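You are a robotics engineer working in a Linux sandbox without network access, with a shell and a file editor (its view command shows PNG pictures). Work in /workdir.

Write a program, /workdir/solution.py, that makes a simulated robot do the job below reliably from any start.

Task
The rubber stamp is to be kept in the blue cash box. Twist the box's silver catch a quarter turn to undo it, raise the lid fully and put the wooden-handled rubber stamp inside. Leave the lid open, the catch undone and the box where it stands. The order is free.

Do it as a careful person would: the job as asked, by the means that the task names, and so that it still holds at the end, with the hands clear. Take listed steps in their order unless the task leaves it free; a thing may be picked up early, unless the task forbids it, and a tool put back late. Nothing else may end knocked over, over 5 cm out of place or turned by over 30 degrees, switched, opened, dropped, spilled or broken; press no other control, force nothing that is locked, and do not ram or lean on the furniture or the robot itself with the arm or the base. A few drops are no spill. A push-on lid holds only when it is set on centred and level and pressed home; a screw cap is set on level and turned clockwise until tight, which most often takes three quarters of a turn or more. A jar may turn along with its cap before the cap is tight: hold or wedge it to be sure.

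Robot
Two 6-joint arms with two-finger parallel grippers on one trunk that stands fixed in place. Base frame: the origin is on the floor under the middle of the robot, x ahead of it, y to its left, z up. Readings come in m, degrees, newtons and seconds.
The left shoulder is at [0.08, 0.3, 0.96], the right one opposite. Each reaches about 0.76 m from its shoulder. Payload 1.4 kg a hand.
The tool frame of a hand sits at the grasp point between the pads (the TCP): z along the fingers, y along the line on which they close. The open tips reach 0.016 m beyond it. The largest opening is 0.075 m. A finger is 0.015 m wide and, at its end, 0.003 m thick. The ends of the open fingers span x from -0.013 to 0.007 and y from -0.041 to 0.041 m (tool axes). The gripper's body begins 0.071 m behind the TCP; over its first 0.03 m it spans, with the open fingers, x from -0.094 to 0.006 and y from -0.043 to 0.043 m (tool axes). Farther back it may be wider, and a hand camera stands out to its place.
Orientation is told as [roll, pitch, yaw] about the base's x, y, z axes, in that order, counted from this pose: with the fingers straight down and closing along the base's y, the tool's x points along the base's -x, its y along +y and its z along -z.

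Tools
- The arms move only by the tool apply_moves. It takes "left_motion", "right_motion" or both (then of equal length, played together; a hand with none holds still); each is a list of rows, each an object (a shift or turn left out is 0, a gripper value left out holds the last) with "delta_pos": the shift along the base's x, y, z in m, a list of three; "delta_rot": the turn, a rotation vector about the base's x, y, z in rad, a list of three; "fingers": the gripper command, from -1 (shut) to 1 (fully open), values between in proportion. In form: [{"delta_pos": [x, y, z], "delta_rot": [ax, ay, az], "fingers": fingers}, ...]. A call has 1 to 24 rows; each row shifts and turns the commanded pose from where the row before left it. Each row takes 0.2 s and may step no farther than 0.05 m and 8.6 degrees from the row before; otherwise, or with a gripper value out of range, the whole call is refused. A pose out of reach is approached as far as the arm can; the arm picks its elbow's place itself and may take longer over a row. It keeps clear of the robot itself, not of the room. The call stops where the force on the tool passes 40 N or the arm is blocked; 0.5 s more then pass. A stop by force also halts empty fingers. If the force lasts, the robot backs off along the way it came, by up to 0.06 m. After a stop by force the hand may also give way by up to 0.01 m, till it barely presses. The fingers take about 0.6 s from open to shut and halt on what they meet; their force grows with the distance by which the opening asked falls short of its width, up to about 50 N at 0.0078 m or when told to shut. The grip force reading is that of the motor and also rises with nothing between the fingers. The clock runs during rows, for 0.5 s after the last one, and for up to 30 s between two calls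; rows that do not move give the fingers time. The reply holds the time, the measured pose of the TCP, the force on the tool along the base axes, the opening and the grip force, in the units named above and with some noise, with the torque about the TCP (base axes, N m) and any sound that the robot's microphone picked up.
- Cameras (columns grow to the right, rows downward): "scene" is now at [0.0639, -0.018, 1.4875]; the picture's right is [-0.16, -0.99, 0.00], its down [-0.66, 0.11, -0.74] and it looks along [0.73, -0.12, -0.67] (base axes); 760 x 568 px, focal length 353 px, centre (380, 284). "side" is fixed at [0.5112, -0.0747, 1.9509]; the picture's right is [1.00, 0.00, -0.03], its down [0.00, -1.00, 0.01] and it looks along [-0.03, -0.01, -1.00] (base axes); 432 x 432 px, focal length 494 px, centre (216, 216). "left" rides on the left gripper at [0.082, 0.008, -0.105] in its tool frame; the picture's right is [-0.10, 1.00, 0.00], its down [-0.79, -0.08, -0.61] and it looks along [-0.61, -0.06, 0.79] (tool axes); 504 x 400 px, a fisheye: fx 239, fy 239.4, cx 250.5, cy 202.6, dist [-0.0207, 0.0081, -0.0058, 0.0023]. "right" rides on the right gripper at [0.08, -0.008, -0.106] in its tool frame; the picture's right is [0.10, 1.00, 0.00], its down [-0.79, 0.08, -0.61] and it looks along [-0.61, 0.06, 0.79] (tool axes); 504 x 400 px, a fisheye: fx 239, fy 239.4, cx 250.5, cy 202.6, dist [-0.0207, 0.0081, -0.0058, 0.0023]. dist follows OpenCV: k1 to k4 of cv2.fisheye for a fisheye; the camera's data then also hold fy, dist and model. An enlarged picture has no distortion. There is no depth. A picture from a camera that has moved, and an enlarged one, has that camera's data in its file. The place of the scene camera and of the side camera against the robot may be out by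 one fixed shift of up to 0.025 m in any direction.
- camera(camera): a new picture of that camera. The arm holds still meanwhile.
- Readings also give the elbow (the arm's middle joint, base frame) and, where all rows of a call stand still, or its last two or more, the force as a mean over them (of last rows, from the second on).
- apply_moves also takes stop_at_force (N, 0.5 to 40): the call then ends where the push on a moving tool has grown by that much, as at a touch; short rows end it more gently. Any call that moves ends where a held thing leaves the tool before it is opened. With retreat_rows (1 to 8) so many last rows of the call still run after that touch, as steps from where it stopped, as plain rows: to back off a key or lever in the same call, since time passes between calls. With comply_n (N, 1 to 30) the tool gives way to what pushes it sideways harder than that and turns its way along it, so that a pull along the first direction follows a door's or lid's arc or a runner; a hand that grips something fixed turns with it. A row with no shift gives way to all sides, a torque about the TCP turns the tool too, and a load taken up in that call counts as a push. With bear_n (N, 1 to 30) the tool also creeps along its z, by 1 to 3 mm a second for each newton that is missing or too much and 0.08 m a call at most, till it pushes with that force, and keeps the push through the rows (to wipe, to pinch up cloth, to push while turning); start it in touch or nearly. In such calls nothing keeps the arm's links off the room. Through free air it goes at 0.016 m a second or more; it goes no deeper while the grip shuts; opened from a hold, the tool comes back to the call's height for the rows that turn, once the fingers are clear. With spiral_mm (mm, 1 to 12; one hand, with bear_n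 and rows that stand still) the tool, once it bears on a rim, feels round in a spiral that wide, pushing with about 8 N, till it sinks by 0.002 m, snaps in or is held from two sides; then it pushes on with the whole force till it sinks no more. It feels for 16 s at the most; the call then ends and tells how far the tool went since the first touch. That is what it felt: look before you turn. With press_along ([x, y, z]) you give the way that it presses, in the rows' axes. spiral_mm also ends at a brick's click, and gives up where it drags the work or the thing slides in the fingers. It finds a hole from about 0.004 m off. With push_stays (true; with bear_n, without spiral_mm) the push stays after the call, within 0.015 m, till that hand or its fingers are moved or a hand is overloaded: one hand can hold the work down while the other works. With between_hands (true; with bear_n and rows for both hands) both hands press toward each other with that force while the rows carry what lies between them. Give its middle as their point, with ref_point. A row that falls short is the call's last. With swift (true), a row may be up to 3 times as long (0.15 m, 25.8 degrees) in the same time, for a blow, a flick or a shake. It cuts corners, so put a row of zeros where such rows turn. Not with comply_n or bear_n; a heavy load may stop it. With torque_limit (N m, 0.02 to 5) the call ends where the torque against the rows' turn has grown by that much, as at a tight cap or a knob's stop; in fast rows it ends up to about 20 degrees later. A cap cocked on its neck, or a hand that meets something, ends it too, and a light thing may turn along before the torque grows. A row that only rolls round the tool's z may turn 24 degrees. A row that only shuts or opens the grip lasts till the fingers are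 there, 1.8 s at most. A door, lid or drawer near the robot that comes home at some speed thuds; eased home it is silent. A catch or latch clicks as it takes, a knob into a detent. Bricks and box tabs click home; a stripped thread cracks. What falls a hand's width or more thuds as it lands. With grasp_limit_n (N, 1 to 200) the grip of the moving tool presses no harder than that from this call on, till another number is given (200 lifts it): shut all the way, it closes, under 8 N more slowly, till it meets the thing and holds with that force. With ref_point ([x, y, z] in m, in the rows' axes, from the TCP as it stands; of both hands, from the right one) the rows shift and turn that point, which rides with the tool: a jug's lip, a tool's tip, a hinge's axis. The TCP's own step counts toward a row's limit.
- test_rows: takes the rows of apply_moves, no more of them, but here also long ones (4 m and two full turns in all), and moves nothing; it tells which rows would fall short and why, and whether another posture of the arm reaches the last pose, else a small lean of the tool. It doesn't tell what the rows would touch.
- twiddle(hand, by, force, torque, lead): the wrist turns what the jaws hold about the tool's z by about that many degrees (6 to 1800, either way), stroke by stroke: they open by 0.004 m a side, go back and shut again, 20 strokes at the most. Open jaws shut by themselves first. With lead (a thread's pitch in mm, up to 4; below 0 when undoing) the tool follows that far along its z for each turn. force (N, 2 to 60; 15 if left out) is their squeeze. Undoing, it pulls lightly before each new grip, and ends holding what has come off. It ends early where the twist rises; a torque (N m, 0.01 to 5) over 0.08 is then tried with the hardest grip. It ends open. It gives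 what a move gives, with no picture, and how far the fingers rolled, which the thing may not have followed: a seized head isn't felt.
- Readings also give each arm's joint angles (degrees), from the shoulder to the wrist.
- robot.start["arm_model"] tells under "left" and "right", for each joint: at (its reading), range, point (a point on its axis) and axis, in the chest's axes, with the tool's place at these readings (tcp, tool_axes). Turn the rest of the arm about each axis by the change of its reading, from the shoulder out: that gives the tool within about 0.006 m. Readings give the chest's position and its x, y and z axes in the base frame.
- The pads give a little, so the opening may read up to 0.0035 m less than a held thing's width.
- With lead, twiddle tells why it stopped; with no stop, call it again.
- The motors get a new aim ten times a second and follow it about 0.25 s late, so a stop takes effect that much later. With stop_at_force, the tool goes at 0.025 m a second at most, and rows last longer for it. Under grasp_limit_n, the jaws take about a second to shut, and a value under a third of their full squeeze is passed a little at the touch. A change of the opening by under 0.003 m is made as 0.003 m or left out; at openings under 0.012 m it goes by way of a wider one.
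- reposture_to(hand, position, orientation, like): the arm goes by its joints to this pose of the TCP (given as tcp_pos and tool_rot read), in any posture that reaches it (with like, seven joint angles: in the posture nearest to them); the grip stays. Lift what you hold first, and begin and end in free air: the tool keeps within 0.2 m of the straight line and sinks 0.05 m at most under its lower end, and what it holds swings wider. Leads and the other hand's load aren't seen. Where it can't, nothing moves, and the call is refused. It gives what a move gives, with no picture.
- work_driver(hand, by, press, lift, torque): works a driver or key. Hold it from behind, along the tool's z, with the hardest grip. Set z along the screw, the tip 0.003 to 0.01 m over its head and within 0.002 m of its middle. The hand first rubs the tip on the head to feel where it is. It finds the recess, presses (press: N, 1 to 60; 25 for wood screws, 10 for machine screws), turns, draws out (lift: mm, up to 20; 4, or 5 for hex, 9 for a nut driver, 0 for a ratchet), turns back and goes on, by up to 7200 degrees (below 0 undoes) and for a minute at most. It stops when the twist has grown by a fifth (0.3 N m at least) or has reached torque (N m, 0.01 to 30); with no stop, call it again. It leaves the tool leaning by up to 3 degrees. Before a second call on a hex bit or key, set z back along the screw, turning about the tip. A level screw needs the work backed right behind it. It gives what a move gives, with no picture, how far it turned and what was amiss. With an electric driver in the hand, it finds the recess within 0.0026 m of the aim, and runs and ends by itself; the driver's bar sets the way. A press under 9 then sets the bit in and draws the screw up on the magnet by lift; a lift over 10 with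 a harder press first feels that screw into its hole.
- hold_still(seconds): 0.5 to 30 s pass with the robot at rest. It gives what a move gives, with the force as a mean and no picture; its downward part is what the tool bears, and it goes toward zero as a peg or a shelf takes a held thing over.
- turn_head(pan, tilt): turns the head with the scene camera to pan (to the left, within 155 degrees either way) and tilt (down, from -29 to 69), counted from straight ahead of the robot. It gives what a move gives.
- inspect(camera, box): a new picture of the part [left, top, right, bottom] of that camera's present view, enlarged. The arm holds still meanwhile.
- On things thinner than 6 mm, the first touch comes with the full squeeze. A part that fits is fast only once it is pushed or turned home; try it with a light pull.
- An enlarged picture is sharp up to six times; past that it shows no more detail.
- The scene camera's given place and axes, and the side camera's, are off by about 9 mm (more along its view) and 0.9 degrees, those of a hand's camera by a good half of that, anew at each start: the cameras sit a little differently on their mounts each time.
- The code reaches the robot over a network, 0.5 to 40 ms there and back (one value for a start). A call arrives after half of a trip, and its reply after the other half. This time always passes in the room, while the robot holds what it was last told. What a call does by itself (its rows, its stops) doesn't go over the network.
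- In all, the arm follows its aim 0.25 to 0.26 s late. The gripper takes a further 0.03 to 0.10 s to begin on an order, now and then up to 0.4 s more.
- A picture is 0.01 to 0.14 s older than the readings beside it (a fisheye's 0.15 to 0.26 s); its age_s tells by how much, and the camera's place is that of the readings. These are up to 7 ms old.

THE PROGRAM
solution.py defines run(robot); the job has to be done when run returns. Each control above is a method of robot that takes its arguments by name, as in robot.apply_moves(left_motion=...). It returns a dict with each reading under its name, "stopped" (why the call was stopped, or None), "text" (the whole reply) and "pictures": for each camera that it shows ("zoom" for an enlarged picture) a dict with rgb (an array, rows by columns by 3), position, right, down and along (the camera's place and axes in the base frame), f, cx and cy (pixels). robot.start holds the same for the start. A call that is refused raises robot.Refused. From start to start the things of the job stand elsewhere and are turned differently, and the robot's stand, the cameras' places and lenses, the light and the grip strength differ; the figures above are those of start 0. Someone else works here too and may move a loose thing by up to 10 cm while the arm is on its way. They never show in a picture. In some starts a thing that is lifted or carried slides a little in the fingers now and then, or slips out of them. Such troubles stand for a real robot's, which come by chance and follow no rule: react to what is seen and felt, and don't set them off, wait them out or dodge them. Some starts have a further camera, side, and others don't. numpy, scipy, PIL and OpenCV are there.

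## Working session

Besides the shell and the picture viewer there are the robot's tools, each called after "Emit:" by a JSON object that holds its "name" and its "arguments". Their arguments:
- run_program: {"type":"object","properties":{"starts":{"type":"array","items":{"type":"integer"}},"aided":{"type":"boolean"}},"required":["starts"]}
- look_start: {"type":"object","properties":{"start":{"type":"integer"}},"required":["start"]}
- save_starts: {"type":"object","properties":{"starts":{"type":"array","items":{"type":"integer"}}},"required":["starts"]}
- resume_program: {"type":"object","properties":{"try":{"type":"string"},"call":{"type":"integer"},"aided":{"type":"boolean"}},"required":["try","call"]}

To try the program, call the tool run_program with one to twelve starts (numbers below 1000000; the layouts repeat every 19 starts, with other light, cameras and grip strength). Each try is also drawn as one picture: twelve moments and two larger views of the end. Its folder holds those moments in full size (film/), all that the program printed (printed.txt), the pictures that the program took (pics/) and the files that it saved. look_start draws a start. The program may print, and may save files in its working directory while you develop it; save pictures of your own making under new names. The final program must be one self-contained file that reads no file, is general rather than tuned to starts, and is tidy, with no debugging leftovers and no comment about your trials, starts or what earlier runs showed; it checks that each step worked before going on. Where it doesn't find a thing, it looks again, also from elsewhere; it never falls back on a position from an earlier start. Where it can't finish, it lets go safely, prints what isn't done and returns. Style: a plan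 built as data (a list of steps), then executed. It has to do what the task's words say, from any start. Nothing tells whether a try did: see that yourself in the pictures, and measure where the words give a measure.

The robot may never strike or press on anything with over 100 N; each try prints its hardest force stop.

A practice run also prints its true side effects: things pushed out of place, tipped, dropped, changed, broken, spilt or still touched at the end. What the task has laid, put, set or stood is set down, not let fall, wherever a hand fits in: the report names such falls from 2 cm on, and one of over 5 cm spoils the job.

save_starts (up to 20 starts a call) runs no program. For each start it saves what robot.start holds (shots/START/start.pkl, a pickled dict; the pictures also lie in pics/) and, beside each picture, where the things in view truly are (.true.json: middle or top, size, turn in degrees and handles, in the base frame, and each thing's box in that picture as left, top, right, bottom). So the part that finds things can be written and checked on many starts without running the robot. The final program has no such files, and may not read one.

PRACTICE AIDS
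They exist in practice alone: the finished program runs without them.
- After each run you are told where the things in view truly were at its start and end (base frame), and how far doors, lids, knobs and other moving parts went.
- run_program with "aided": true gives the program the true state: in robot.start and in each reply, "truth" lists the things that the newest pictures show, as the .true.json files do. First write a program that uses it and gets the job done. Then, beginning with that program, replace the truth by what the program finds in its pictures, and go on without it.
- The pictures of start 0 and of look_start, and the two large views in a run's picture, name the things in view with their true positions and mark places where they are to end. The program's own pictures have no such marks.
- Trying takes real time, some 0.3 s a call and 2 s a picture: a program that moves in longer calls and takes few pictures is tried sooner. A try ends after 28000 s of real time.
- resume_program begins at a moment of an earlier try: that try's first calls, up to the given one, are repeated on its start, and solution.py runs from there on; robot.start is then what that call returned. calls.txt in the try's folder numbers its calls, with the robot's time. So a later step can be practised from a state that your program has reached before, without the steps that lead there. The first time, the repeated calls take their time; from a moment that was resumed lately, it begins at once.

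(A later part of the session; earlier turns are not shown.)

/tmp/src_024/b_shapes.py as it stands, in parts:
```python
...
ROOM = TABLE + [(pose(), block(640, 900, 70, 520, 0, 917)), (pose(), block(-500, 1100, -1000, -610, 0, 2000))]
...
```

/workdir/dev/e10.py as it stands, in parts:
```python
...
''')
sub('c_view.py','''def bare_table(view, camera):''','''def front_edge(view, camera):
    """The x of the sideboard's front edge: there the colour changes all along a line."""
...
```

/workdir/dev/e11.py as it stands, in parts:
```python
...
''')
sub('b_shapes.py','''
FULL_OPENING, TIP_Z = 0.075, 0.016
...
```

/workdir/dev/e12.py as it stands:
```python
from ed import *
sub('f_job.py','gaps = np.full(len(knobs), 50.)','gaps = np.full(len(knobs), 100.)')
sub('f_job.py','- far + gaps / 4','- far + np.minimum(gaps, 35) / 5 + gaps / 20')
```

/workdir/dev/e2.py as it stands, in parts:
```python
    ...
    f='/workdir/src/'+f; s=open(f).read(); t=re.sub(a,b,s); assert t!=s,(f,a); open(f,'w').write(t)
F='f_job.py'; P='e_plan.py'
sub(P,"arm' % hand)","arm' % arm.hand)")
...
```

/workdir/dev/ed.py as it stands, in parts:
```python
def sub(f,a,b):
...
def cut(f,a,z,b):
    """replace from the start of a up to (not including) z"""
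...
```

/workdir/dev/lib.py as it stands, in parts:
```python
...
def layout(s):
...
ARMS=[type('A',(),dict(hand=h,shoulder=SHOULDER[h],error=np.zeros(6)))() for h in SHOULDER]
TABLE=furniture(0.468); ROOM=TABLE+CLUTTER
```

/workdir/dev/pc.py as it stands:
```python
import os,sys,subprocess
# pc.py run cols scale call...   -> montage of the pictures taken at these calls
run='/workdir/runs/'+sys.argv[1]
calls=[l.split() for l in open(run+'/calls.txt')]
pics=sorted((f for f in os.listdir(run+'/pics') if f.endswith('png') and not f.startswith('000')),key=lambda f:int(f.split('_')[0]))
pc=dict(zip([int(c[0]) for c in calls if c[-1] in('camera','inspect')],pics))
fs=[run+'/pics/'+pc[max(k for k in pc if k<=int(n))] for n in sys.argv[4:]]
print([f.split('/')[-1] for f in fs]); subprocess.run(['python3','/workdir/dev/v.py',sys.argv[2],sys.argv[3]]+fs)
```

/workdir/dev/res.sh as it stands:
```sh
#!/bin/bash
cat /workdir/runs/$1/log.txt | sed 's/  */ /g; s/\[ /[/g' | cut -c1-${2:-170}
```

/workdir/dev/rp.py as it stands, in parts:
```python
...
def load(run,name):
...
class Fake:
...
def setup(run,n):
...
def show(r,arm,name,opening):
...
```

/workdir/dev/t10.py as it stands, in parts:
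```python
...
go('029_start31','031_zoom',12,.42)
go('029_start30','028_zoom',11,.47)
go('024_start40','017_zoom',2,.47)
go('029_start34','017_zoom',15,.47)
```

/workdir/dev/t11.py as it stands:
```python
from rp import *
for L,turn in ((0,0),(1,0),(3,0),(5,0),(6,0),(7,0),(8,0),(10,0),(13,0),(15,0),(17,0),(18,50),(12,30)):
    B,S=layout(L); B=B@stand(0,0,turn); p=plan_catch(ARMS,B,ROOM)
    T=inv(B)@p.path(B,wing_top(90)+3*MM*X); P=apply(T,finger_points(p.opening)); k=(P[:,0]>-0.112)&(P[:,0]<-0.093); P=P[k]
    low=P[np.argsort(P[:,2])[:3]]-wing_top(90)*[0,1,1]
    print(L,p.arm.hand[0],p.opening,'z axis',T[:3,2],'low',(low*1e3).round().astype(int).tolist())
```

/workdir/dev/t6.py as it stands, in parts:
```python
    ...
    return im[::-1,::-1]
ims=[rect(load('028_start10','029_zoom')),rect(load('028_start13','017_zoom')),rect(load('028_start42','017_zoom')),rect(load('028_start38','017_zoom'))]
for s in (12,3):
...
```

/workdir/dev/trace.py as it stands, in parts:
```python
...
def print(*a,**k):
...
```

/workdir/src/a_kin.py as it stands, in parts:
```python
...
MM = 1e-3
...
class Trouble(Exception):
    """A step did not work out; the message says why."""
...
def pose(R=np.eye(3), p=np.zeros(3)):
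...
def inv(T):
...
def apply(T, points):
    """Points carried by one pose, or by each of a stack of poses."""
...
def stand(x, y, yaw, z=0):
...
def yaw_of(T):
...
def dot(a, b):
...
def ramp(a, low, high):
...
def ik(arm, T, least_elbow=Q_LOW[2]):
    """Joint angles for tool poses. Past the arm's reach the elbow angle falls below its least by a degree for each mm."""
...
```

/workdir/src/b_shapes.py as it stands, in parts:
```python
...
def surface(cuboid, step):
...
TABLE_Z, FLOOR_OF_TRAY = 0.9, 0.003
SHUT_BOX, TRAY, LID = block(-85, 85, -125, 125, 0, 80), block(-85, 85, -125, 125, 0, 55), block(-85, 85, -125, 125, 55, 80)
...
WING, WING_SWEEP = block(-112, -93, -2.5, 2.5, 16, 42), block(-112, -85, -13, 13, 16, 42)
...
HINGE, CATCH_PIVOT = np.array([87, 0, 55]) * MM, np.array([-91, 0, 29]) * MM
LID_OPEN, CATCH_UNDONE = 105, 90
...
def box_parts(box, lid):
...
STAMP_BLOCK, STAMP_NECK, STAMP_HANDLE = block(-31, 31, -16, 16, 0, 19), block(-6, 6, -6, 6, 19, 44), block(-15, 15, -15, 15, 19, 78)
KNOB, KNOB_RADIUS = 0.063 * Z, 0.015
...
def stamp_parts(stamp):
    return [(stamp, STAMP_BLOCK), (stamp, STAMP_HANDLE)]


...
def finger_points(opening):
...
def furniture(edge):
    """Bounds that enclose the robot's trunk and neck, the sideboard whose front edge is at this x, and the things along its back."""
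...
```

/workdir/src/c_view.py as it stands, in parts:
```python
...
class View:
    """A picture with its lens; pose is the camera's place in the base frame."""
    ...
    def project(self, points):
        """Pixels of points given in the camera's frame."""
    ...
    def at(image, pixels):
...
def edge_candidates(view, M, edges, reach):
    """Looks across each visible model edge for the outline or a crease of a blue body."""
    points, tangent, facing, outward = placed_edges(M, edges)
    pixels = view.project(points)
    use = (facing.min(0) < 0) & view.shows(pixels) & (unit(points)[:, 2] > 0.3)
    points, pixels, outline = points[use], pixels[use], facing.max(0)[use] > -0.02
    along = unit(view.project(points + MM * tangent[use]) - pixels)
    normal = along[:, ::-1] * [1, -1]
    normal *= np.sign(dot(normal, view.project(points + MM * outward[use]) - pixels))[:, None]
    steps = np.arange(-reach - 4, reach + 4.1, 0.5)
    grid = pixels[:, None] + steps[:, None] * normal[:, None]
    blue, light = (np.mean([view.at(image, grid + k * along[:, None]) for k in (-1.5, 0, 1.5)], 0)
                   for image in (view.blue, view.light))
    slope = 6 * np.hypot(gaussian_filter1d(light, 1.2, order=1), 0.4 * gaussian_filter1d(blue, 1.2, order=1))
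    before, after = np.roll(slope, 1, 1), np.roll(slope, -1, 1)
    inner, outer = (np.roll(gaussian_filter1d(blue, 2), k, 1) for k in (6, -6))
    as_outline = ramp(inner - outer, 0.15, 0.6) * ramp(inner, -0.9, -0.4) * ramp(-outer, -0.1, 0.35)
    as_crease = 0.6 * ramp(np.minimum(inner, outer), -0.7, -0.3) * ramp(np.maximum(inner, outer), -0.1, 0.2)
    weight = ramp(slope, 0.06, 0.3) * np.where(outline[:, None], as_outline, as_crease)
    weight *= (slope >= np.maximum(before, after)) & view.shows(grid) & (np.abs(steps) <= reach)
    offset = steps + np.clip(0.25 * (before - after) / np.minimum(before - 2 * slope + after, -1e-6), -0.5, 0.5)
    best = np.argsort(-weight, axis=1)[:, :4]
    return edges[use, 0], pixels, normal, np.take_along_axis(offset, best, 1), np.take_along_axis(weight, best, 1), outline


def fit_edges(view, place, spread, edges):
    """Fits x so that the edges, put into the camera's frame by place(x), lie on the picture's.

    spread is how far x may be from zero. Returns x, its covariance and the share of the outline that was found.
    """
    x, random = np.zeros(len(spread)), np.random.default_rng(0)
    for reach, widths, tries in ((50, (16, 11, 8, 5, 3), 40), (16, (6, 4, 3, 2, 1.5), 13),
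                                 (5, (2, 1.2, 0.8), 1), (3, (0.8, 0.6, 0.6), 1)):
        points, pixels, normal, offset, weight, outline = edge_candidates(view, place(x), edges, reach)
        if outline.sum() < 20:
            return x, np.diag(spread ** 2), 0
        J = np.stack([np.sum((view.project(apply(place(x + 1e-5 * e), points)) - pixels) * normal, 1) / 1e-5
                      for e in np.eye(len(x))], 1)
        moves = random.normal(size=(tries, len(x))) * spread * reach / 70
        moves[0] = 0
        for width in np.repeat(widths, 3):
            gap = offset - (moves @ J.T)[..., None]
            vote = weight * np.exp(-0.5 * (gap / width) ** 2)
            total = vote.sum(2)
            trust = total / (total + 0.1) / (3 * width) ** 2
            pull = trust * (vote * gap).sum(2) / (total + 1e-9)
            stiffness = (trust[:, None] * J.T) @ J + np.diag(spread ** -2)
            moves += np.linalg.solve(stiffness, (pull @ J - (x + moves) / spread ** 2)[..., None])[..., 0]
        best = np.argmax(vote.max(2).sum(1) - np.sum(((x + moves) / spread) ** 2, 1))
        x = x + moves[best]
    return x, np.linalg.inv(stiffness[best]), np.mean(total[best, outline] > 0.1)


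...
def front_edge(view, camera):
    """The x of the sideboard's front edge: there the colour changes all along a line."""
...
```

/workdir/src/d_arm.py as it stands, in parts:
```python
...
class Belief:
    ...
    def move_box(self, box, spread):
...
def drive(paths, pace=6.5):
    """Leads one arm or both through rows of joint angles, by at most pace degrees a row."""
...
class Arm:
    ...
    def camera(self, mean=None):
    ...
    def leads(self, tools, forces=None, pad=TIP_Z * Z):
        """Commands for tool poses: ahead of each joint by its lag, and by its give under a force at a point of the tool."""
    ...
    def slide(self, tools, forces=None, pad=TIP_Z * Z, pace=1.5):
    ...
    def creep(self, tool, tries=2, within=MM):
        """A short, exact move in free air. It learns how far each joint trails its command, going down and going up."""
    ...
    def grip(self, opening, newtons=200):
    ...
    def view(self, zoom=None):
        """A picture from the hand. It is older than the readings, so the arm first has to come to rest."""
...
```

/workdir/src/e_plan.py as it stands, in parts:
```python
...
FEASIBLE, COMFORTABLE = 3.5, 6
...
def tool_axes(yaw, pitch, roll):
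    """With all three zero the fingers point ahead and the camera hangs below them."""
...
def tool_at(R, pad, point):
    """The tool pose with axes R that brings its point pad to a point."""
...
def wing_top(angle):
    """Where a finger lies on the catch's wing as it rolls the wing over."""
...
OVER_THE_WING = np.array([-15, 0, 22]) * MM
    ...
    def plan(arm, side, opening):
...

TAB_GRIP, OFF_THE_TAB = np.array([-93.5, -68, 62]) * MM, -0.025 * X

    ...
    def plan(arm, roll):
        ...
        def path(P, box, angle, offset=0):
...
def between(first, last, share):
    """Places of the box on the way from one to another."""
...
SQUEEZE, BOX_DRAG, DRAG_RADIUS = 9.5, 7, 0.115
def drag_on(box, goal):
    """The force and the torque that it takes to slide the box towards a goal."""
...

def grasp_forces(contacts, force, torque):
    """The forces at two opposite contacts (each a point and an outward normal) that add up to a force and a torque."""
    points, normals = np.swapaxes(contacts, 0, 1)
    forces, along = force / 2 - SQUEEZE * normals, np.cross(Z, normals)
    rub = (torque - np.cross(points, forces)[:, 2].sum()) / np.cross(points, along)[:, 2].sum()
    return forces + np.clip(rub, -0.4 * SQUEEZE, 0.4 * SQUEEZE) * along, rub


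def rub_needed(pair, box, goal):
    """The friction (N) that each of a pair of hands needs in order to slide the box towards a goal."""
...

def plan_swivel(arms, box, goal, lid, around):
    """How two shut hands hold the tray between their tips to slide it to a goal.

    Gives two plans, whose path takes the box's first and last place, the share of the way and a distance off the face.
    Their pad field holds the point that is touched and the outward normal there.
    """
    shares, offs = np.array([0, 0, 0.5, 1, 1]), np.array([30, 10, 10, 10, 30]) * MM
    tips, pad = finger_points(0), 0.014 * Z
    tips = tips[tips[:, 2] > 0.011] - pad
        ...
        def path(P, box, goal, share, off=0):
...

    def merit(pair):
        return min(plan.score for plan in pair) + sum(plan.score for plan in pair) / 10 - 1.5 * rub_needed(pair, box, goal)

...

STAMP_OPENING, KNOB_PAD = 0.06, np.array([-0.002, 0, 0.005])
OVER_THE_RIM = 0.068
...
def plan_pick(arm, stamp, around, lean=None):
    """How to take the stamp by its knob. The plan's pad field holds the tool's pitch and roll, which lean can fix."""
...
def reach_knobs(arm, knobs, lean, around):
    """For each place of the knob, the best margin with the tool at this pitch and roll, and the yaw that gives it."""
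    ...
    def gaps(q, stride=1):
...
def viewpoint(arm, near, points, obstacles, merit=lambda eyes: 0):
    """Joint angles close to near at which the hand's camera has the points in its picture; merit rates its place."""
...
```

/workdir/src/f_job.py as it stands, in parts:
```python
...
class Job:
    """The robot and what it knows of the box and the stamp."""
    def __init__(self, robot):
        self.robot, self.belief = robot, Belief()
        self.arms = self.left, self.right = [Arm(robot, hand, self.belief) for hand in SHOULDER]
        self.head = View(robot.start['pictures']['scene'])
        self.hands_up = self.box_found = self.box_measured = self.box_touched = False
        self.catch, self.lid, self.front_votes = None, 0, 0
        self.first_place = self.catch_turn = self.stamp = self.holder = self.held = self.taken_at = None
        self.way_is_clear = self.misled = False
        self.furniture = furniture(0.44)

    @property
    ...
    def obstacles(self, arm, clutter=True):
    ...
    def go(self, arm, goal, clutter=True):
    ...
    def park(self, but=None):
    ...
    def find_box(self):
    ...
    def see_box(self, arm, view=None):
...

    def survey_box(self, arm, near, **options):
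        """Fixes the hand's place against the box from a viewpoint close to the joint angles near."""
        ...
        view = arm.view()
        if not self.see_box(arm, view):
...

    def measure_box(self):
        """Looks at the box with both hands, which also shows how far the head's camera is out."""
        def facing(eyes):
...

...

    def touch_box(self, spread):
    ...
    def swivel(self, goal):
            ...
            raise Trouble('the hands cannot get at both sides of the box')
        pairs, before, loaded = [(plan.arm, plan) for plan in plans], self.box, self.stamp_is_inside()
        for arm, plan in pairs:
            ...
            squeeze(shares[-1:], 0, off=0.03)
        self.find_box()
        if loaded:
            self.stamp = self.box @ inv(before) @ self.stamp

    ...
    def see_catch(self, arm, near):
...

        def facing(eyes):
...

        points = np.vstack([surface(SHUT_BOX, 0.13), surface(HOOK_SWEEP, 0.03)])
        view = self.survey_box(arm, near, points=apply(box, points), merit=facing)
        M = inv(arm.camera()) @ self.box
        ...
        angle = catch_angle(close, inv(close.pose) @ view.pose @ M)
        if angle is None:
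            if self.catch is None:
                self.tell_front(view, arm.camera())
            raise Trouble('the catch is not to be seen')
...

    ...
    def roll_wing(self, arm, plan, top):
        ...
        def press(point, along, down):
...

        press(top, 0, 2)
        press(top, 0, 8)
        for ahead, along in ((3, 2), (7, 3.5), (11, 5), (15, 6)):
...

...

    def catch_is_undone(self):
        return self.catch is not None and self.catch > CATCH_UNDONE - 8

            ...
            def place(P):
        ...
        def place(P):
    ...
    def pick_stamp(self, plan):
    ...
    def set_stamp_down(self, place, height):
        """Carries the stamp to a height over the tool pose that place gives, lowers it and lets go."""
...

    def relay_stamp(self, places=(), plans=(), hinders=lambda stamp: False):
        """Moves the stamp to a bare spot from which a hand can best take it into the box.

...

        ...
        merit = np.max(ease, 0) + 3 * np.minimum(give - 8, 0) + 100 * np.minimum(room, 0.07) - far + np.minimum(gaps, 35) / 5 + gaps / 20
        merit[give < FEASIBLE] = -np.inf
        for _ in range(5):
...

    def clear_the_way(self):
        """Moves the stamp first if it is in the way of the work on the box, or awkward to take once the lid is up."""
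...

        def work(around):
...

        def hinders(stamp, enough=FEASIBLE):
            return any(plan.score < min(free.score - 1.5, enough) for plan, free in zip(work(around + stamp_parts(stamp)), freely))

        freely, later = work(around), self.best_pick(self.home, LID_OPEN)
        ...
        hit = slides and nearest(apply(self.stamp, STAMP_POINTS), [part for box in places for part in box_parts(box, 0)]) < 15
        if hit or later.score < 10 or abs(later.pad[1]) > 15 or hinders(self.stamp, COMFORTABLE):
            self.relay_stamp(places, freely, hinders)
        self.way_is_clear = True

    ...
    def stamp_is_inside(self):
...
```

View /workdir/view/a.png

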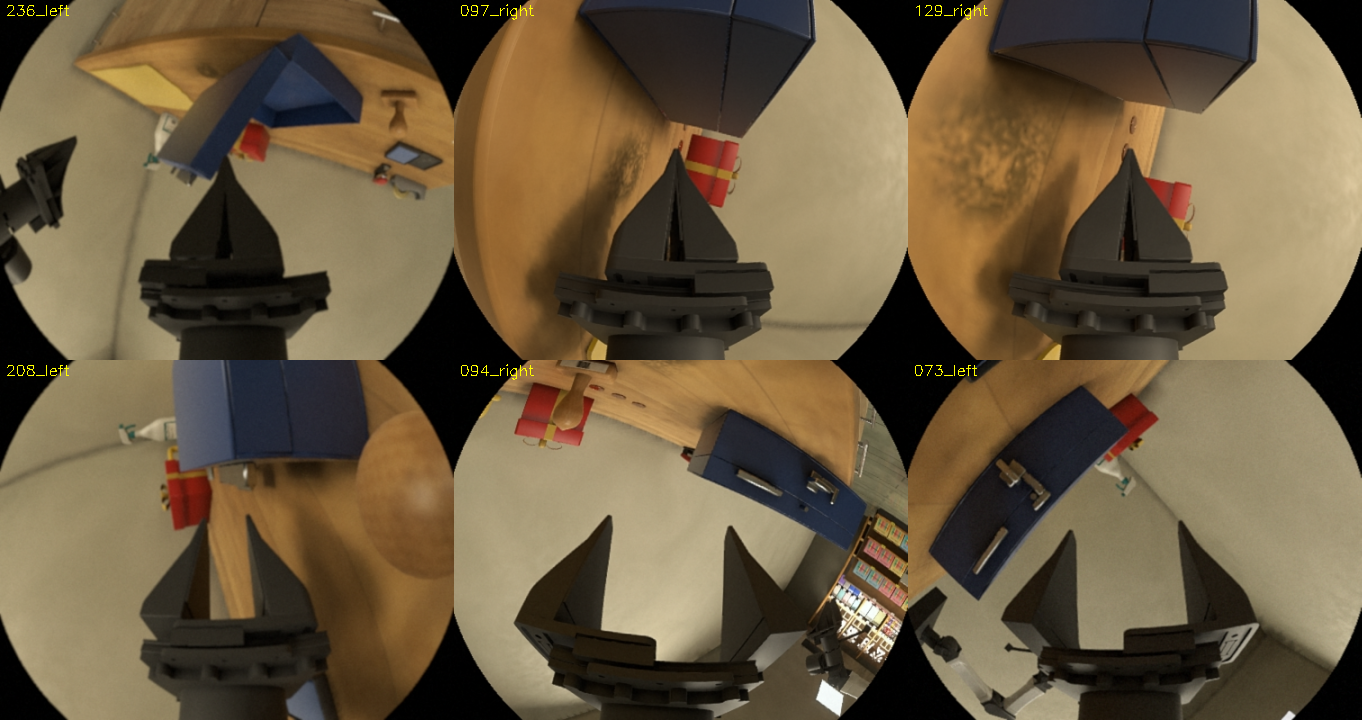

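```bash
cd /workdir/dev; cat > t12.py <<'EOF'
from rp import *
cases=[('030_start37',37,'236_left',(.594,-.145,-140),105,0),('028_start38',38,'094_right',(.578,-.013,40),0,.075),('029_start34',34,'073_left',(.68,-.039,-93),0,.075),('030_start37',37,'208_left',(.59,-.136,-138),0,.027),('030_start37',37,'097_right',(.588,-.135,175),0,0),('029_start30',30,None,(.555,.108,-144),105,0)]
ims=[]
for run,n,name,b,lid,op in cases:
    if name is None:
        import subprocess; name=subprocess.run(['python3','pc.py',run,'1','1','178'],capture_output=True,text=True).stdout.split("'")[1][:-4]
    r,job=setup(run,n); arm=job.left if 'left' in name else job.right
    job.belief.move_box(stand(*b,.9),[.002,.002,.5]); show(r,arm,name,op); v=arm.view(); job.lid=lid
    H={}
    _f=fit_edges
    def fe(view,place,spread,edges):
        x,c,s=_f(view,place,spread,edges); H['M']=place(x); H['s']=s; H['e']=edges; return x,c,s
    fit_edges=fe
    ok=job.belief.see_box(v,arm.camera,lid); fit_edges=_f
    pts,px,nm,off,w,out=edge_candidates(v,H['M'],H['e'],3)
    im=r.pic['rgb'].copy(); good=(w*np.exp(-.5*(off/.6)**2)).sum(1)>0.1
    for p,g,o in zip(px,good,out): cv2.circle(im,tuple(p.round().astype(int).tolist()),1 if o else 0,(0,255,0) if g else (255,0,0),-1)
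    print(name,ok,round(H['s'],2)); ims.append(im[...,::-1])
cv2.imwrite('/workdir/view/a.png',np.vstack([np.hstack(ims[k:k+3]) for k in (0,3)]))
EOF
python3 t12.py
```

```text
Traceback (most recent call last):
  File "/workdir/dev/t12.py", line 15, in <module>
    pts,px,nm,off,w,out=edge_candidates(v,H['M'],H['e'],3)
                                          ~^^^^^
KeyError: 'M'
```

View /workdir/view/a.png

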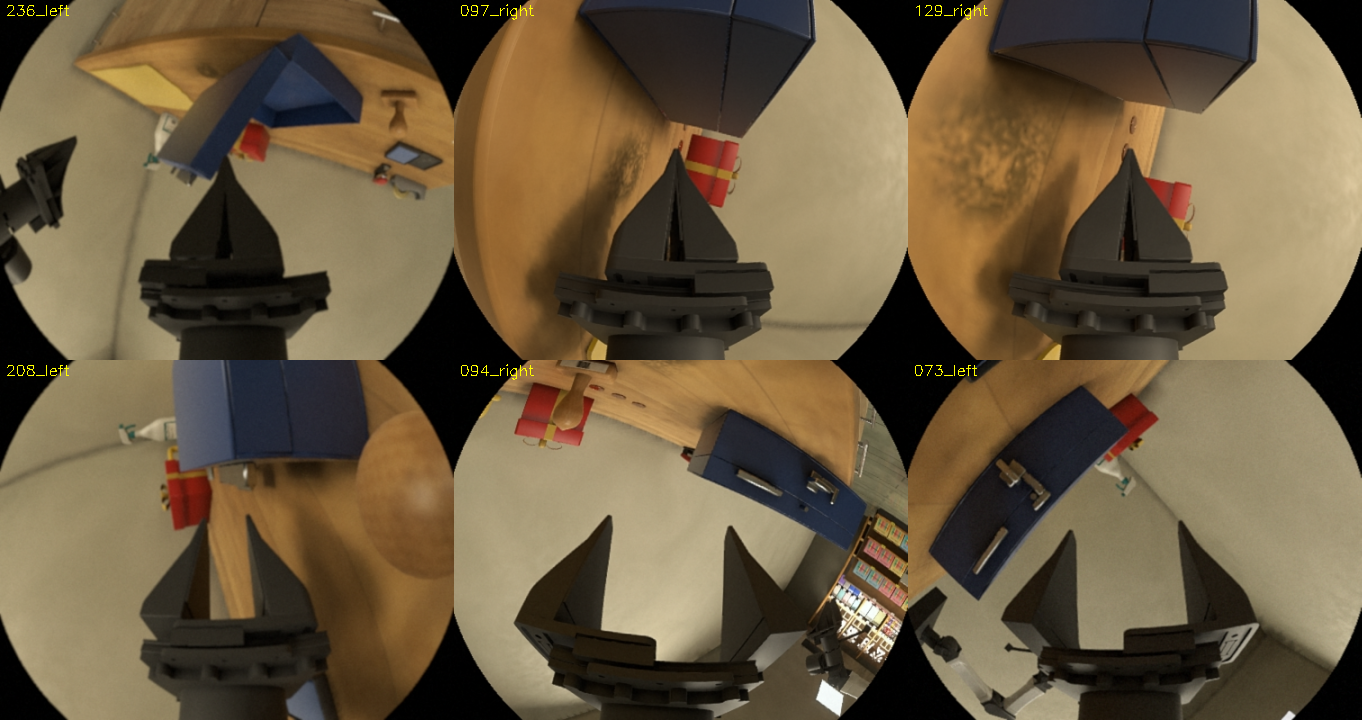

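```bash
cd /workdir/dev; sed -i 's/^    fit_edges=fe/    import lib; lib.fit_edges=fe/; s/; fit_edges=_f$/; lib.fit_edges=_f/' t12.py; python3 t12.py
```

```text
236_left False 0.65
094_right False 0.65
073_left True 0.99
208_left False 0.61
097_right True 0.71
207_right False 0.53
```

View /workdir/view/a.png

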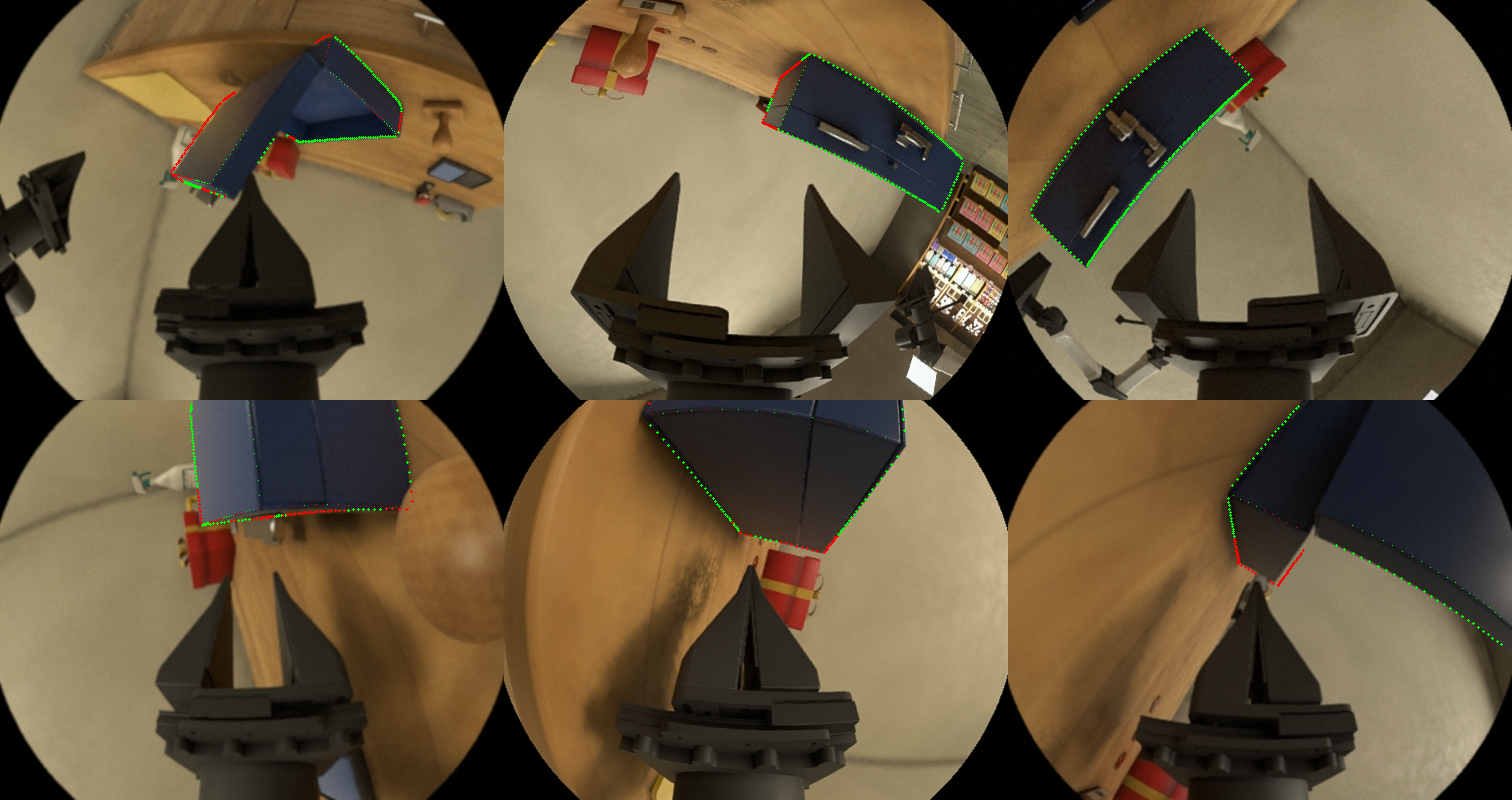

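```bash
cd /workdir/dev; cat > e13.py <<'EOF'
from ed import *
sub('c_view.py','''    """Looks across each visible model edge for the outline or a crease of a blue body."""''','''    """Looks across each visible model edge for the outline or a crease of a blue body.

    Also tells how surely each should show as an outline: a face seen at a glancing angle mirrors the room.
    """''')
sub('c_view.py','''    return edges[use, 0], pixels, normal, np.take_along_axis(offset, best, 1), np.take_along_axis(weight, best, 1), outline''','''    sure = outline * (0.1 + ramp(-facing.min(0)[use], 0.15, 0.5))
    return edges[use, 0], pixels, normal, np.take_along_axis(offset, best, 1), np.take_along_axis(weight, best, 1), sure''')
sub('c_view.py','''offset, weight, outline = edge_candidates(view, place(x), edges, reach)
        if outline.sum() < 20:''','''offset, weight, sure = edge_candidates(view, place(x), edges, reach)
        if sure.sum() < 12:''')
sub('c_view.py','np.mean(total[best, outline] > 0.1)','np.average(total[best] > 0.1, weights=sure)')
sub('e_plan.py','''TAB_GRIP, OFF_THE_TAB''','''def last_touch(plan, box):
    """Where the pad has to be for the finger's lowest edge to bear on the far end of the level wing."""
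    level = wing_top(CATCH_UNDONE) + 3 * MM * X
    x, y, z = apply(inv(box) @ plan.path(box, level), finger_points(plan.opening)).T
    for shift in np.arange(9) * MM:
        over = (x > WING[0, 0]) & (x < WING[1, 0]) & (np.abs(y + shift) < 0.013)
        if y[np.argmin(np.where(over, z, np.inf))] + shift > 0.008:
            return level + shift * Y
    return level


TAB_GRIP, OFF_THE_TAB''')
cut('f_job.py','        press(top, 0, 2)\n','    def catch_is_undone','''        end = last_touch(plan, self.box)
        press(top, 0, 2)
        press(top, 0, 8)
        for ahead, along in ((3, 2), (7, 3.5), (11, 5), (15, 6)):
            _, y, z = press(top + ahead * MM * Y, along, 8)
            if y > 0.016 or z < CATCH_PIVOT[2] + 0.002:
                break
        return -0.007 < press(end, 1, 8)[2] - end[2] < 0.002

    def leave_wing(self, arm, plan):
        """Lifts the finger off; if it has slipped past the wing, it first goes round the wing's end."""
        here, level = apply(inv(self.box) @ arm.tool, plan.pad), wing_top(CATCH_UNDONE)
        if here[2] < level[2] - 0.008:
            here[0] = min(here[0], -0.127)
        above = np.r_[here[:2], max(here[2], level[2] + 0.014)]
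        arm.slide([plan.path(self.box, point) for point in (here, above, level + 2 * OVER_THE_WING)])

''')
EOF
python3 e13.py; sed -i 's/1 if o else 0,(0,255,0)/1 if o>.5 else 0,(0,255,0)/' t12.py; python3 t12.py; sed -i 's/^    print(L,p.arm.*/    print(L,last_touch(p,B)*1e3,end=";")/' t11.py; python3 t11.py
```

```text
236_left True 0.84
094_right True 0.95
073_left True 0.99
208_left True 0.71
097_right True 0.82
207_right True 0.72
0 [-107.    19.5   31.5];1 [-107.    12.5   31.5];3 [-107.    19.5   31.5];5 [-107.    19.5   31.5];6 [-107.    19.5   31.5];7 [-107.    19.5   31.5];8 [-107.    16.5   31.5];10 [-107.    12.5   31.5];13 [-107.    12.5   31.5];15 [-107.    12.5   31.5];17 [-107.    19.5   31.5];18 [-107.    12.5   31.5];12 [-107.    12.5   31.5];
```

```bash
cd /workdir; ./dev/res.sh 029_start30 140 | grep -E "both|swivel|lead"; ./dev/res.sh 030_start50 140 | grep -E "both|swivel"; cd dev;  cat > t13.py <<'EOF'
from rp import *
for L,turn,st in ((18,50,None),(18,50,(.535,.062)),(11,30,None),(12,30,None),(2,50,None),(14,50,None),(9,25,None),(4,20,None)):
    B,S=layout(L); G=B@stand(0,0,turn); ar=ROOM+(stamp_parts(stand(*st,0,.9)) if st else [])
    for a,b in ((B,G),(G,B)):
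        pr=plan_swivel(ARMS,a,b,0,ar); print(L,turn,st,[(round(float(p.score),1),(p.pad[0]*1e3).round().astype(int).tolist()[:2]) for p in pr],'rub %.1f'%rub_needed(pr,a,b))
EOF
python3 t13.py
```

```text
 #77 both [62.4 -129.8 33.4] [-1.5 126.7 33.9] [0.548, 0.1] -174.0
 #78 both [81.4 -126.9 33.1] [-3.6 125.5 34.9] [0.558, 0.105] -162.0
 #79 both [99.5 -58.4 57.7] [-5.4 126.9 34.5] [0.546, 0.135] -153.0
 #80 both [97.0 -82.9 36.1] [-12.2 161.4 32.8] [0.546, 0.135] -153.0
 #81 both [100.5 -114.2 37.7] [-18.2 191.2 36.7] [0.546, 0.135] -153.0
 #81 swivel ! a finger has slipped off the box
 #103 both [65.7 -128.0 35.1] [64.0 128.1 33.3] [0.546, 0.136] -154.0
 #104 both [80.6 -126.0 34.0] [71.7 127.2 33.2] [0.555, 0.108] -144.0
 #105 both [76.9 -129.6 30.7] [71.3 132.7 30.2] [0.555, 0.108] -144.0
 #106 both [74.0 -155.9 35.8] [72.2 162.3 36.1] [0.555, 0.108] -144.0
 #109 swivel T[c0 l-0 box [0.555, 0.108] -144 st [0.72, -0.238, 0.939] t0] 50s
 #129 lead l 47 mm 7 deg [-0.1 3.6 0.3 3.7 2.6 1.3]
 #130 lead l 46 mm 6 deg [-0.8 3.2 1.1 1.9 2.8 1.0]
 #184 both [-34.6 -128.4 33.0] [65.4 129.8 34.9] [0.547, 0.11] -140.0
 #185 both [-23.9 -127.7 32.7] [56.4 126.2 33.8] [0.549, 0.103] -154.0
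 #186 both [-25.4 -127.5 30.4] [57.3 126.4 34.7] [0.548, 0.1] -165.0
 #187 both [-24.8 -128.0 31.4] [54.8 124.8 34.9] [0.548, 0.097] -178.0
 #188 both [-26.4 -135.0 33.2] [52.5 128.7 34.8] [0.548, 0.097] -178.0
 #189 both [-25.9 -165.4 33.2] [50.5 159.1 35.5] [0.548, 0.097] -178.0
#192 swivel T[c90 l105 box [0.548, 0.097] -178 st [0.72, -0.238, 0.939] t0] 72s
 #76 both [63.9 -128.6 33.6] [31.8 127.1 32.2] [0.591, 0.091] -167.0
 #77 both [85.9 -124.1 27.7] [4.4 124.8 33.3] [0.59, 0.088] -161.0
 #78 both [84.5 -124.2 29.0] [-4.6 125.3 34.9] [0.588, 0.083] -147.0
 #79 both [83.7 -125.5 27.6] [-2.7 133.1 35.3] [0.588, 0.083] -147.0
 #80 both [86.7 -149.4 32.2] [-6.6 160.7 36.2] [0.588, 0.083] -147.0
 #83 swivel T[c0 l-0 box [0.588, 0.083] -147 st [0.483, -0.207, 0.939] t0] 58s
 #101 both [-93.9 -93.2 33.6] [86.1 2.9 33.5] [0.588, 0.083] -147.0
 #102 both [-92.1 -95.6 35.9] [85.6 -5.9 34.7] [0.593, 0.087] -140.0
 #103 both [-96.1 -99.3 33.5] [86.5 5.4 28.7] [0.592, 0.088] -140.0
 #104 both [-121.7 -101.6 36.1] [114.9 6.3 29.6] [0.592, 0.088] -140.0
 #107 swivel T[c0 l-0 box [0.592, 0.088] -140 st [0.483, -0.207, 0.939] t0] 55s
 #184 both [-66.2 -128.1 34.6] [29.5 132.4 36.5] [0.59, 0.086] -139.0
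 #185 both [-65.9 -127.5 31.9] [26.6 128.3 42.4] [0.592, 0.085] -151.0
 #186 both [-62.4 -127.3 32.8] [25.5 127.6 43.9] [0.594, 0.089] -167.0
 #187 both [-67.1 -133.5 32.1] [26.8 133.7 39.3] [0.594, 0.089] -167.0
 #188 both [-64.8 -162.2 29.2] [31.3 161.1 33.5] [0.594, 0.089] -167.0
#191 swivel T[c90 l105 box [0.594, 0.089] -167 st [0.483, -0.207, 0.939] t0] 56s
18 50 None [(9.0, [66, -125]), (3.9, [0, 125])] rub 0.7
18 50 None [(9.0, [-34, -125]), (4.8, [66, 125])] rub 0.6
18 50 (0.535, 0.062) [(7.0, [0, -125]), (3.9, [0, 125])] rub 3.2
18 50 (0.535, 0.062) [(7.3, [0, -125]), (4.8, [66, 125])] rub 0.7
11 30 None [(9.0, [66, -125]), (8.5, [0, 125])] rub 0.7
11 30 None [(9.0, [-34, -125]), (8.7, [66, 125])] rub 0.6
12 30 None [(9.0, [66, -125]), (4.8, [0, 125])] rub 0.7
12 30 None [(9.0, [-34, -125]), (6.9, [66, 125])] rub 0.6
2 50 None [(9.0, [66, -125]), (4.7, [0, 125])] rub 0.7
2 50 None [(8.7, [-34, -125]), (6.8, [66, 125])] rub 0.6
14 50 None [(9.0, [66, -125]), (8.1, [0, 125])] rub 0.7
14 50 None [(8.9, [-34, -125]), (8.7, [66, 125])] rub 0.6
9 25 None [(9.0, [66, -125]), (5.0, [0, 125])] rub 0.7
9 25 None [(9.0, [-34, -125]), (6.1, [66, 125])] rub 0.6
4 20 None [(2.8, [-85, -98]), (9.0, [85, 0])] rub 0.7
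4 20 None [(3.2, [-85, -98]), (9.0, [85, -98])] rub 4.7
```

```bash
cd /workdir/dev; cat > e14.py <<'EOF'
from ed import *
cut('e_plan.py','def grasp_forces(','def plan_swivel(','''def lag_behind(pair, box, goal):
    """The angle (rad) by which the box trails a pair of hands: their tips slip along it till the squeeze can turn it."""
    points, normals = np.swapaxes([plan.pad for plan in pair], 0, 1)
    force, torque = drag_on(box, goal)
    couple = np.cross(points, force @ box[:3, :3] / 2 - SQUEEZE * normals)[:, 2].sum()
    return (torque - couple) / (SQUEEZE * dot(points, normals).sum())


''')
cut('e_plan.py','    def merit(pair):','STAMP_OPENING, KNOB_PAD','''    def flaw(pair):
        """How much the tips will slip, and how close to a corner."""
        points, normals = np.swapaxes([plan.pad for plan in pair], 0, 1)
        lag, along = lag_behind(pair, box, goal), np.cross(Z, normals)
        to_corner = np.abs(along) @ TRAY[1] - np.abs(dot(points, along) + lag * dot(points, normals))
        return 14 * abs(lag) + max(17 - to_corner.min() / MM, 0) / 4

    def merit(pair):
        sideways = np.cross((goal - box)[:3, 3], box[:3, :3] @ pair[0].pad[1])[2]
        return min(plan.score for plan in pair) + sum(plan.score for plan in pair) / 10 - flaw(pair) - 100 * abs(sideways)

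    pairs = []
    for axis in (1, 0):
        outward, along = np.eye(3)[axis] * np.sign(box[1, axis] + goal[1, axis]), np.eye(3)[1 - axis]
        sides = [[plan(arm, (sign * outward + offset * along) * TRAY[1] + 0.035 * Z, sign * outward)
                  for offset in np.linspace(-0.78, 0.78, 7)] for arm, sign in zip(arms, (1, -1))]
        pairs += itertools.product(*sides)
        pair = max(pairs, key=merit)
        if merit(pair) > COMFORTABLE - 1:
            break
    return [plan._replace(score=min(plan.score, max(8 - 1.6 * flaw(pair), 0))) for plan in pair]


def slides_both_ways(arms, first, last, around):
    return all(plan.score > 2 for slide in ((first, last), (last, first)) for plan in plan_swivel(arms, *slide, 0, around))


''')
cut('f_job.py','        pairs, before, loaded =','        self.find_box()\n        if loaded','''        before, loaded = self.box, self.stamp_is_inside()
        self.park()
        for plan in plans:
            plan.arm.grip(0)
            self.survey_box(plan.arm, ik(plan.arm, plan.path(self.box, goal, 0, 0.03)))
            self.go(plan.arm, ik(plan.arm, plan.path(self.box, goal, 0, 0.03)))
            self.see_box(plan.arm)
        box = self.box
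        if np.linalg.norm((box - before)[:3, 3]) > 0.03:
            raise Trouble('the box is not where it was seen')
        goal = goal if self.first_place is not None else box @ inv(before) @ goal
        aim = goal @ stand(0, 0, np.clip(np.degrees(lag_behind(plans, box, goal)), -10, 10))

        def squeeze(shares, firm, push=0, off=0):
            normals = [between(box, aim, shares)[:, :3, :3] @ plan.pad[1] for plan in plans]
            drive({plan.arm: plan.arm.leads(plan.path(box, aim, shares, off), push / 2 - firm * SQUEEZE * normal)
                   for plan, normal in zip(plans, normals)}, 1.5)

        for plan in plans:
            plan.arm.creep(plan.path(box, aim, 0, 0.005), 3, 2 * MM)
        self.touch_box([0.005, 0.005, 2])
        shares = np.zeros(1)
        try:
            squeeze(shares, 0.2)
            for share in np.linspace(0, 1, 2 + int(abs(yaw_of(inv(box) @ aim)) / 10))[1:]:
                shares = np.linspace(shares[-1], share, 4)
                self.belief.move_box(between(box, goal, share), np.zeros(3))
                squeeze(shares, 1, drag_on(box, goal)[0])
                if any((plan.arm.tool - plan.path(box, aim, share))[:3, 3] @ self.box[:3, :3] @ plan.pad[1] < -0.02 for plan in plans):
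                    raise Trouble('a finger has slipped off the box')
        finally:
            squeeze(shares[-1:], 0)
            squeeze(shares[-1:], 0, off=0.03)
''')
sub('b_shapes.py','''    return [(stamp, STAMP_BLOCK), (stamp, STAMP_HANDLE)]''','''    """The stamp as an obstacle, with some room to spare: it tips easily."""
    return [(stamp, part + [[-0.01], [0.01]]) for part in (STAMP_BLOCK, STAMP_HANDLE)]''')
# relay: least bad spot
sub('f_job.py','hinders=lambda stamp: False):','hindrance=lambda stamp: 0):')
cut('f_job.py','        merit[give < FEASIBLE] = -np.inf','    def clear_the_way','''        tools, open_spots, tried = tool_at(tool_axes(yaws, *pick.pad), KNOB_PAD, knobs), give > FEASIBLE, {}
        while open_spots.any() and len(tried) < 7 and min(tried.values(), default=1) > 0:
            best = np.argmax(np.where(open_spots, merit, -np.inf))
            tried[best] = 0 if gaps[best] > 35 else hindrance(tools[best] @ inv(pick.path(self.knob)) @ self.stamp)
            open_spots &= np.linalg.norm(knobs - knobs[best], axis=1) > 0.05
        if not tried:
            raise Trouble('there is no free spot for the stamp')
        self.pick_stamp(pick)
        self.set_stamp_down(lambda: tools[min(tried, key=tried.get)], 0.02)

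''')
sub('f_job.py','''        def hinders(stamp, enough=FEASIBLE):
            return any(plan.score < min(free.score - 1.5, enough) for plan, free in zip(work(around + stamp_parts(stamp)), freely))
''','''        def hindrance(stamp):
            return max(min(free.score - 1.5, COMFORTABLE) - plan.score for plan, free in zip(work(around + stamp_parts(stamp)), freely))
''')
sub('f_job.py','''hinders(self.stamp, COMFORTABLE):
            self.relay_stamp(places, freely, hinders)''','''hindrance(self.stamp) > 0:
            self.relay_stamp(places, freely, hindrance)''')
# look from elsewhere after a miss
cut('f_job.py','    def survey_box(','    def measure_box','''    def survey_box(self, arm, near, points=surface(SHUT_BOX, 0.09), merit=lambda eyes: 0):
        """Fixes the hand's place against the box from a viewpoint close to the joint angles near, but not one that has failed."""
        def fresh_merit(eyes):
            return merit(eyes) + sum(ramp(np.linalg.norm(eyes - eye, axis=1), 0.02, 0.09) for eye in self.poor_eyes)

        self.go(arm, viewpoint(arm, near, apply(self.box, points), self.obstacles(arm), fresh_merit))
        view = arm.view()
        if not self.see_box(arm, view):
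            self.poor_eyes.append(arm.camera()[:3, 3])
            raise Trouble('the box is not where it was seen')
        return view

''')
sub('f_job.py','view = self.survey_box(arm, near, points=apply(box, points), merit=facing)','view = self.survey_box(arm, near, points, facing)')
sub('f_job.py','''        if angle is None:
            if self.catch is None:''','''        if angle is None:
            self.poor_eyes.append(arm.camera()[:3, 3])
            if self.catch is None:''')
sub('f_job.py','        self.furniture = furniture(0.44)\n','        self.furniture, self.poor_eyes = furniture(0.44), []\n')
EOF
python3 e14.py; sed -i "s/'rub %.1f'%rub_needed(pr,a,b)/'lag %.0f'%np.degrees(lag_behind(pr,a,b))/" t13.py; time python3 t13.py; sed -i "s/^go('029_start34.*/go('030_start37','031_zoom',18,.476)/" t10.py; timeout 500 python3 t10.py
```

```text
18 50 None [(4.4, [44, -125]), (3.9, [0, 125])] lag 9
18 50 None [(7.7, [-22, -125]), (4.8, [66, 125])] lag 1
18 50 (0.535, 0.062) [(-5.4, [44, -125]), (-3.8, [-22, 125])] lag 4
18 50 (0.535, 0.062) [(-3.3, [0, -125]), (4.4, [44, 125])] lag -9
11 30 None [(7.7, [66, -125]), (7.7, [-22, 125])] lag -1
11 30 None [(7.7, [-44, -125]), (7.7, [44, 125])] lag 1
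12 30 None [(4.4, [44, -125]), (4.4, [0, 125])] lag 9
12 30 None [(7.7, [-22, -125]), (6.9, [66, 125])] lag 1
2 50 None [(4.4, [44, -125]), (4.4, [0, 125])] lag 9
2 50 None [(7.7, [-22, -125]), (6.8, [66, 125])] lag 1
14 50 None [(7.7, [66, -125]), (7.5, [-22, 125])] lag -1
14 50 None [(7.7, [-22, -125]), (7.7, [66, 125])] lag 1
9 25 None [(4.4, [44, -125]), (4.4, [0, 125])] lag 9
9 25 None [(7.7, [-22, -125]), (6.1, [66, 125])] lag 1
4 20 None [(2.8, [-85, -98]), (6.3, [85, 0])] lag -4
4 20 None [(0.0, [-85, -98]), (0.0, [85, -32])] lag -50
12 [ 0.62 -0.15]
  pick right 14.0
  down [ 0.48 -0.06  0.96]
  85s
11 [ 0.77 -0.03]
  pick right 7.5
  down [ 0.72 -0.25  0.96]
  34s
2 [ 0.8 -0.1]
  pick right 3.4
  down [ 0.73 -0.29  0.96]
  43s
18 [ 0.63 -0.34]
  pick right 14.0
  down [0.56 0.07 0.96]
  104s
real	0m49.271s
user	0m41.917s
sys	0m7.525s
```

```bash
cd /workdir/dev; cat > t8.py <<'EOF'
from rp import *
import lib
run,name,L,edge=sys.argv[1],sys.argv[2],int(sys.argv[3]),float(sys.argv[4])
B,S=layout(L); r=Fake(run,L); job=Job(r); job.belief.move_box(B,np.zeros(3)); job.stamp=S; job.box_found=True
job.furniture=furniture(edge); v=View(load(run,name)); job.park=lambda but=None:0; job.head_view=lambda p:v
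cam=pose(p=[edge-front_edge(v,v.pose),0,0])@v.pose; job.head_camera=lambda:cam
x,y=np.meshgrid(np.arange(0.36,0.9,0.001),np.arange(-0.55,0.5,0.001),indexing='ij')
px=v.project(apply(inv(cam),np.stack([x,y,0*x+TABLE_Z],-1))); im=np.stack([v.at(v.rgb[...,k],px) for k in (2,1,0)],-1).clip(0,255).astype(np.uint8)[::-1,::-1].copy()
P=lambda p:(int((.5-p[1])*1e3),int((.9-p[0])*1e3))
job.pick_stamp=lambda p:0
def down(pl,h):
    f=sys._getframe(1).f_locals
    for k,g,gv,m in zip(f['knobs'],f['gaps'],f['give'],f['merit']): cv2.circle(im,P(k),3,(0,255,0) if g>35 else (0,255,255) if g>0 else (0,0,255),-1 if gv>FEASIBLE else 1)
    for k,h in f['tried'].items(): print(f['knobs'][k],round(h,1),round(f['gaps'][k]),round(f['merit'][k],1)); cv2.putText(im,'%.1f'%h,P(f['knobs'][k]),0,.6,(255,255,255),2)
job.set_stamp_down=down
job.clear_the_way(); cv2.imwrite('/workdir/view/a.png',im)
EOF
python3 t8.py 030_start37 031_zoom 18 .476
```

```text
[ 0.57 -0.4   0.96] 13.8 -28 9.8
[ 0.54 -0.36  0.96] 23.8 -27 8.8
[0.56 0.07 0.96] 10.8 -21 7.9
[ 0.62 -0.42  0.96] 11.3 -41 4.6
[0.56 0.12 0.96] 17.2 -42 1.8
```

View /workdir/view/a.png

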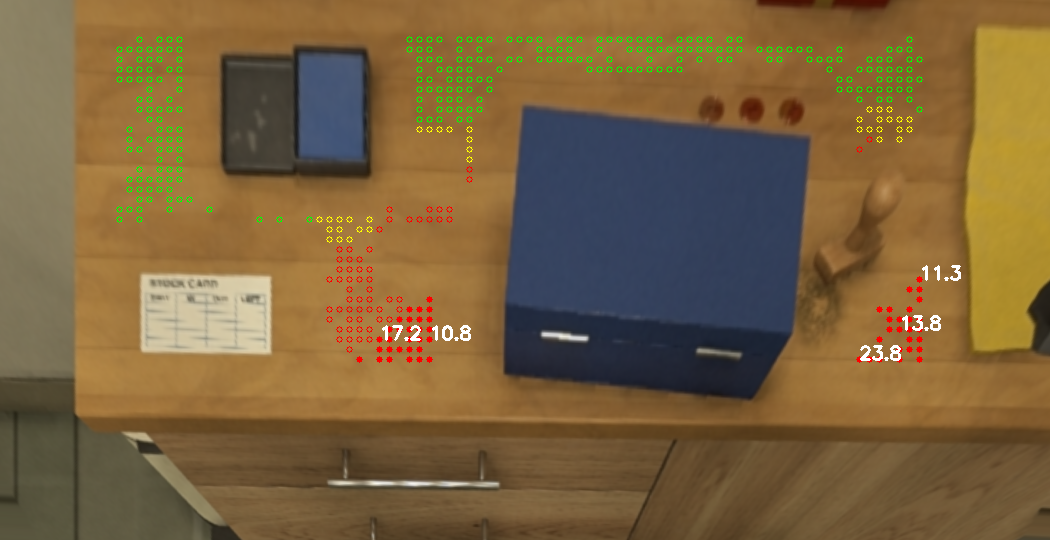

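```bash
cd /workdir/dev; cat > t14.py <<'EOF'
from rp import *
B,S=layout(18); ar=TABLE+box_parts(B,0)
for x,y in ((.76,-.38),(.78,-.38),(.8,-.38),(.82,-.38),(.84,-.36)):
    s=stand(x,y,100,.9); p=plan_pick(ARMS[1],s,ar); print(x,y,round(p.score,1),p.pad,[round(float(reach_knobs(ARMS[1],apply(s,KNOB)[None],l,ar)[0][0]),1) for l in ((40,0),(30,0),(26,0),(22,0),(18,40),(12,60))])
for l in ((30,0),(26,0),(22,0),(18,40),(12,60)): print(l,plan_pick(ARMS[1],S,ar,l).score)
EOF
python3 t14.py
```

```text
0.76 -0.38 13.5 [27.21 -5.44] [-141.1, -3.2, 11.7, 2.0, 11.6, 20.6]
0.78 -0.38 12.2 [ 22.77 -30.05] [-159.8, -22.1, -7.9, 2.0, 11.6, 20.4]
0.8 -0.38 9.1 [ 17.61 -40.93] [-178.6, -140.1, -126.0, -13.9, 7.8, 1.9]
0.82 -0.38 5.3 [ 11.81 -50.35] [-197.5, -159.1, -145.2, -132.2, -16.9, 9.9]
0.84 -0.36 0.8 [ 2.03 64.  ] [-214.7, -176.5, -162.6, -149.7, -133.6, -14.3]
(30, 0) 13.8
(26, 0) 11.398028851747513
(22, 0) 1.607359334230423
(18, 40) 9.159791853373507
(12, 60) 2.1505147568813228
```

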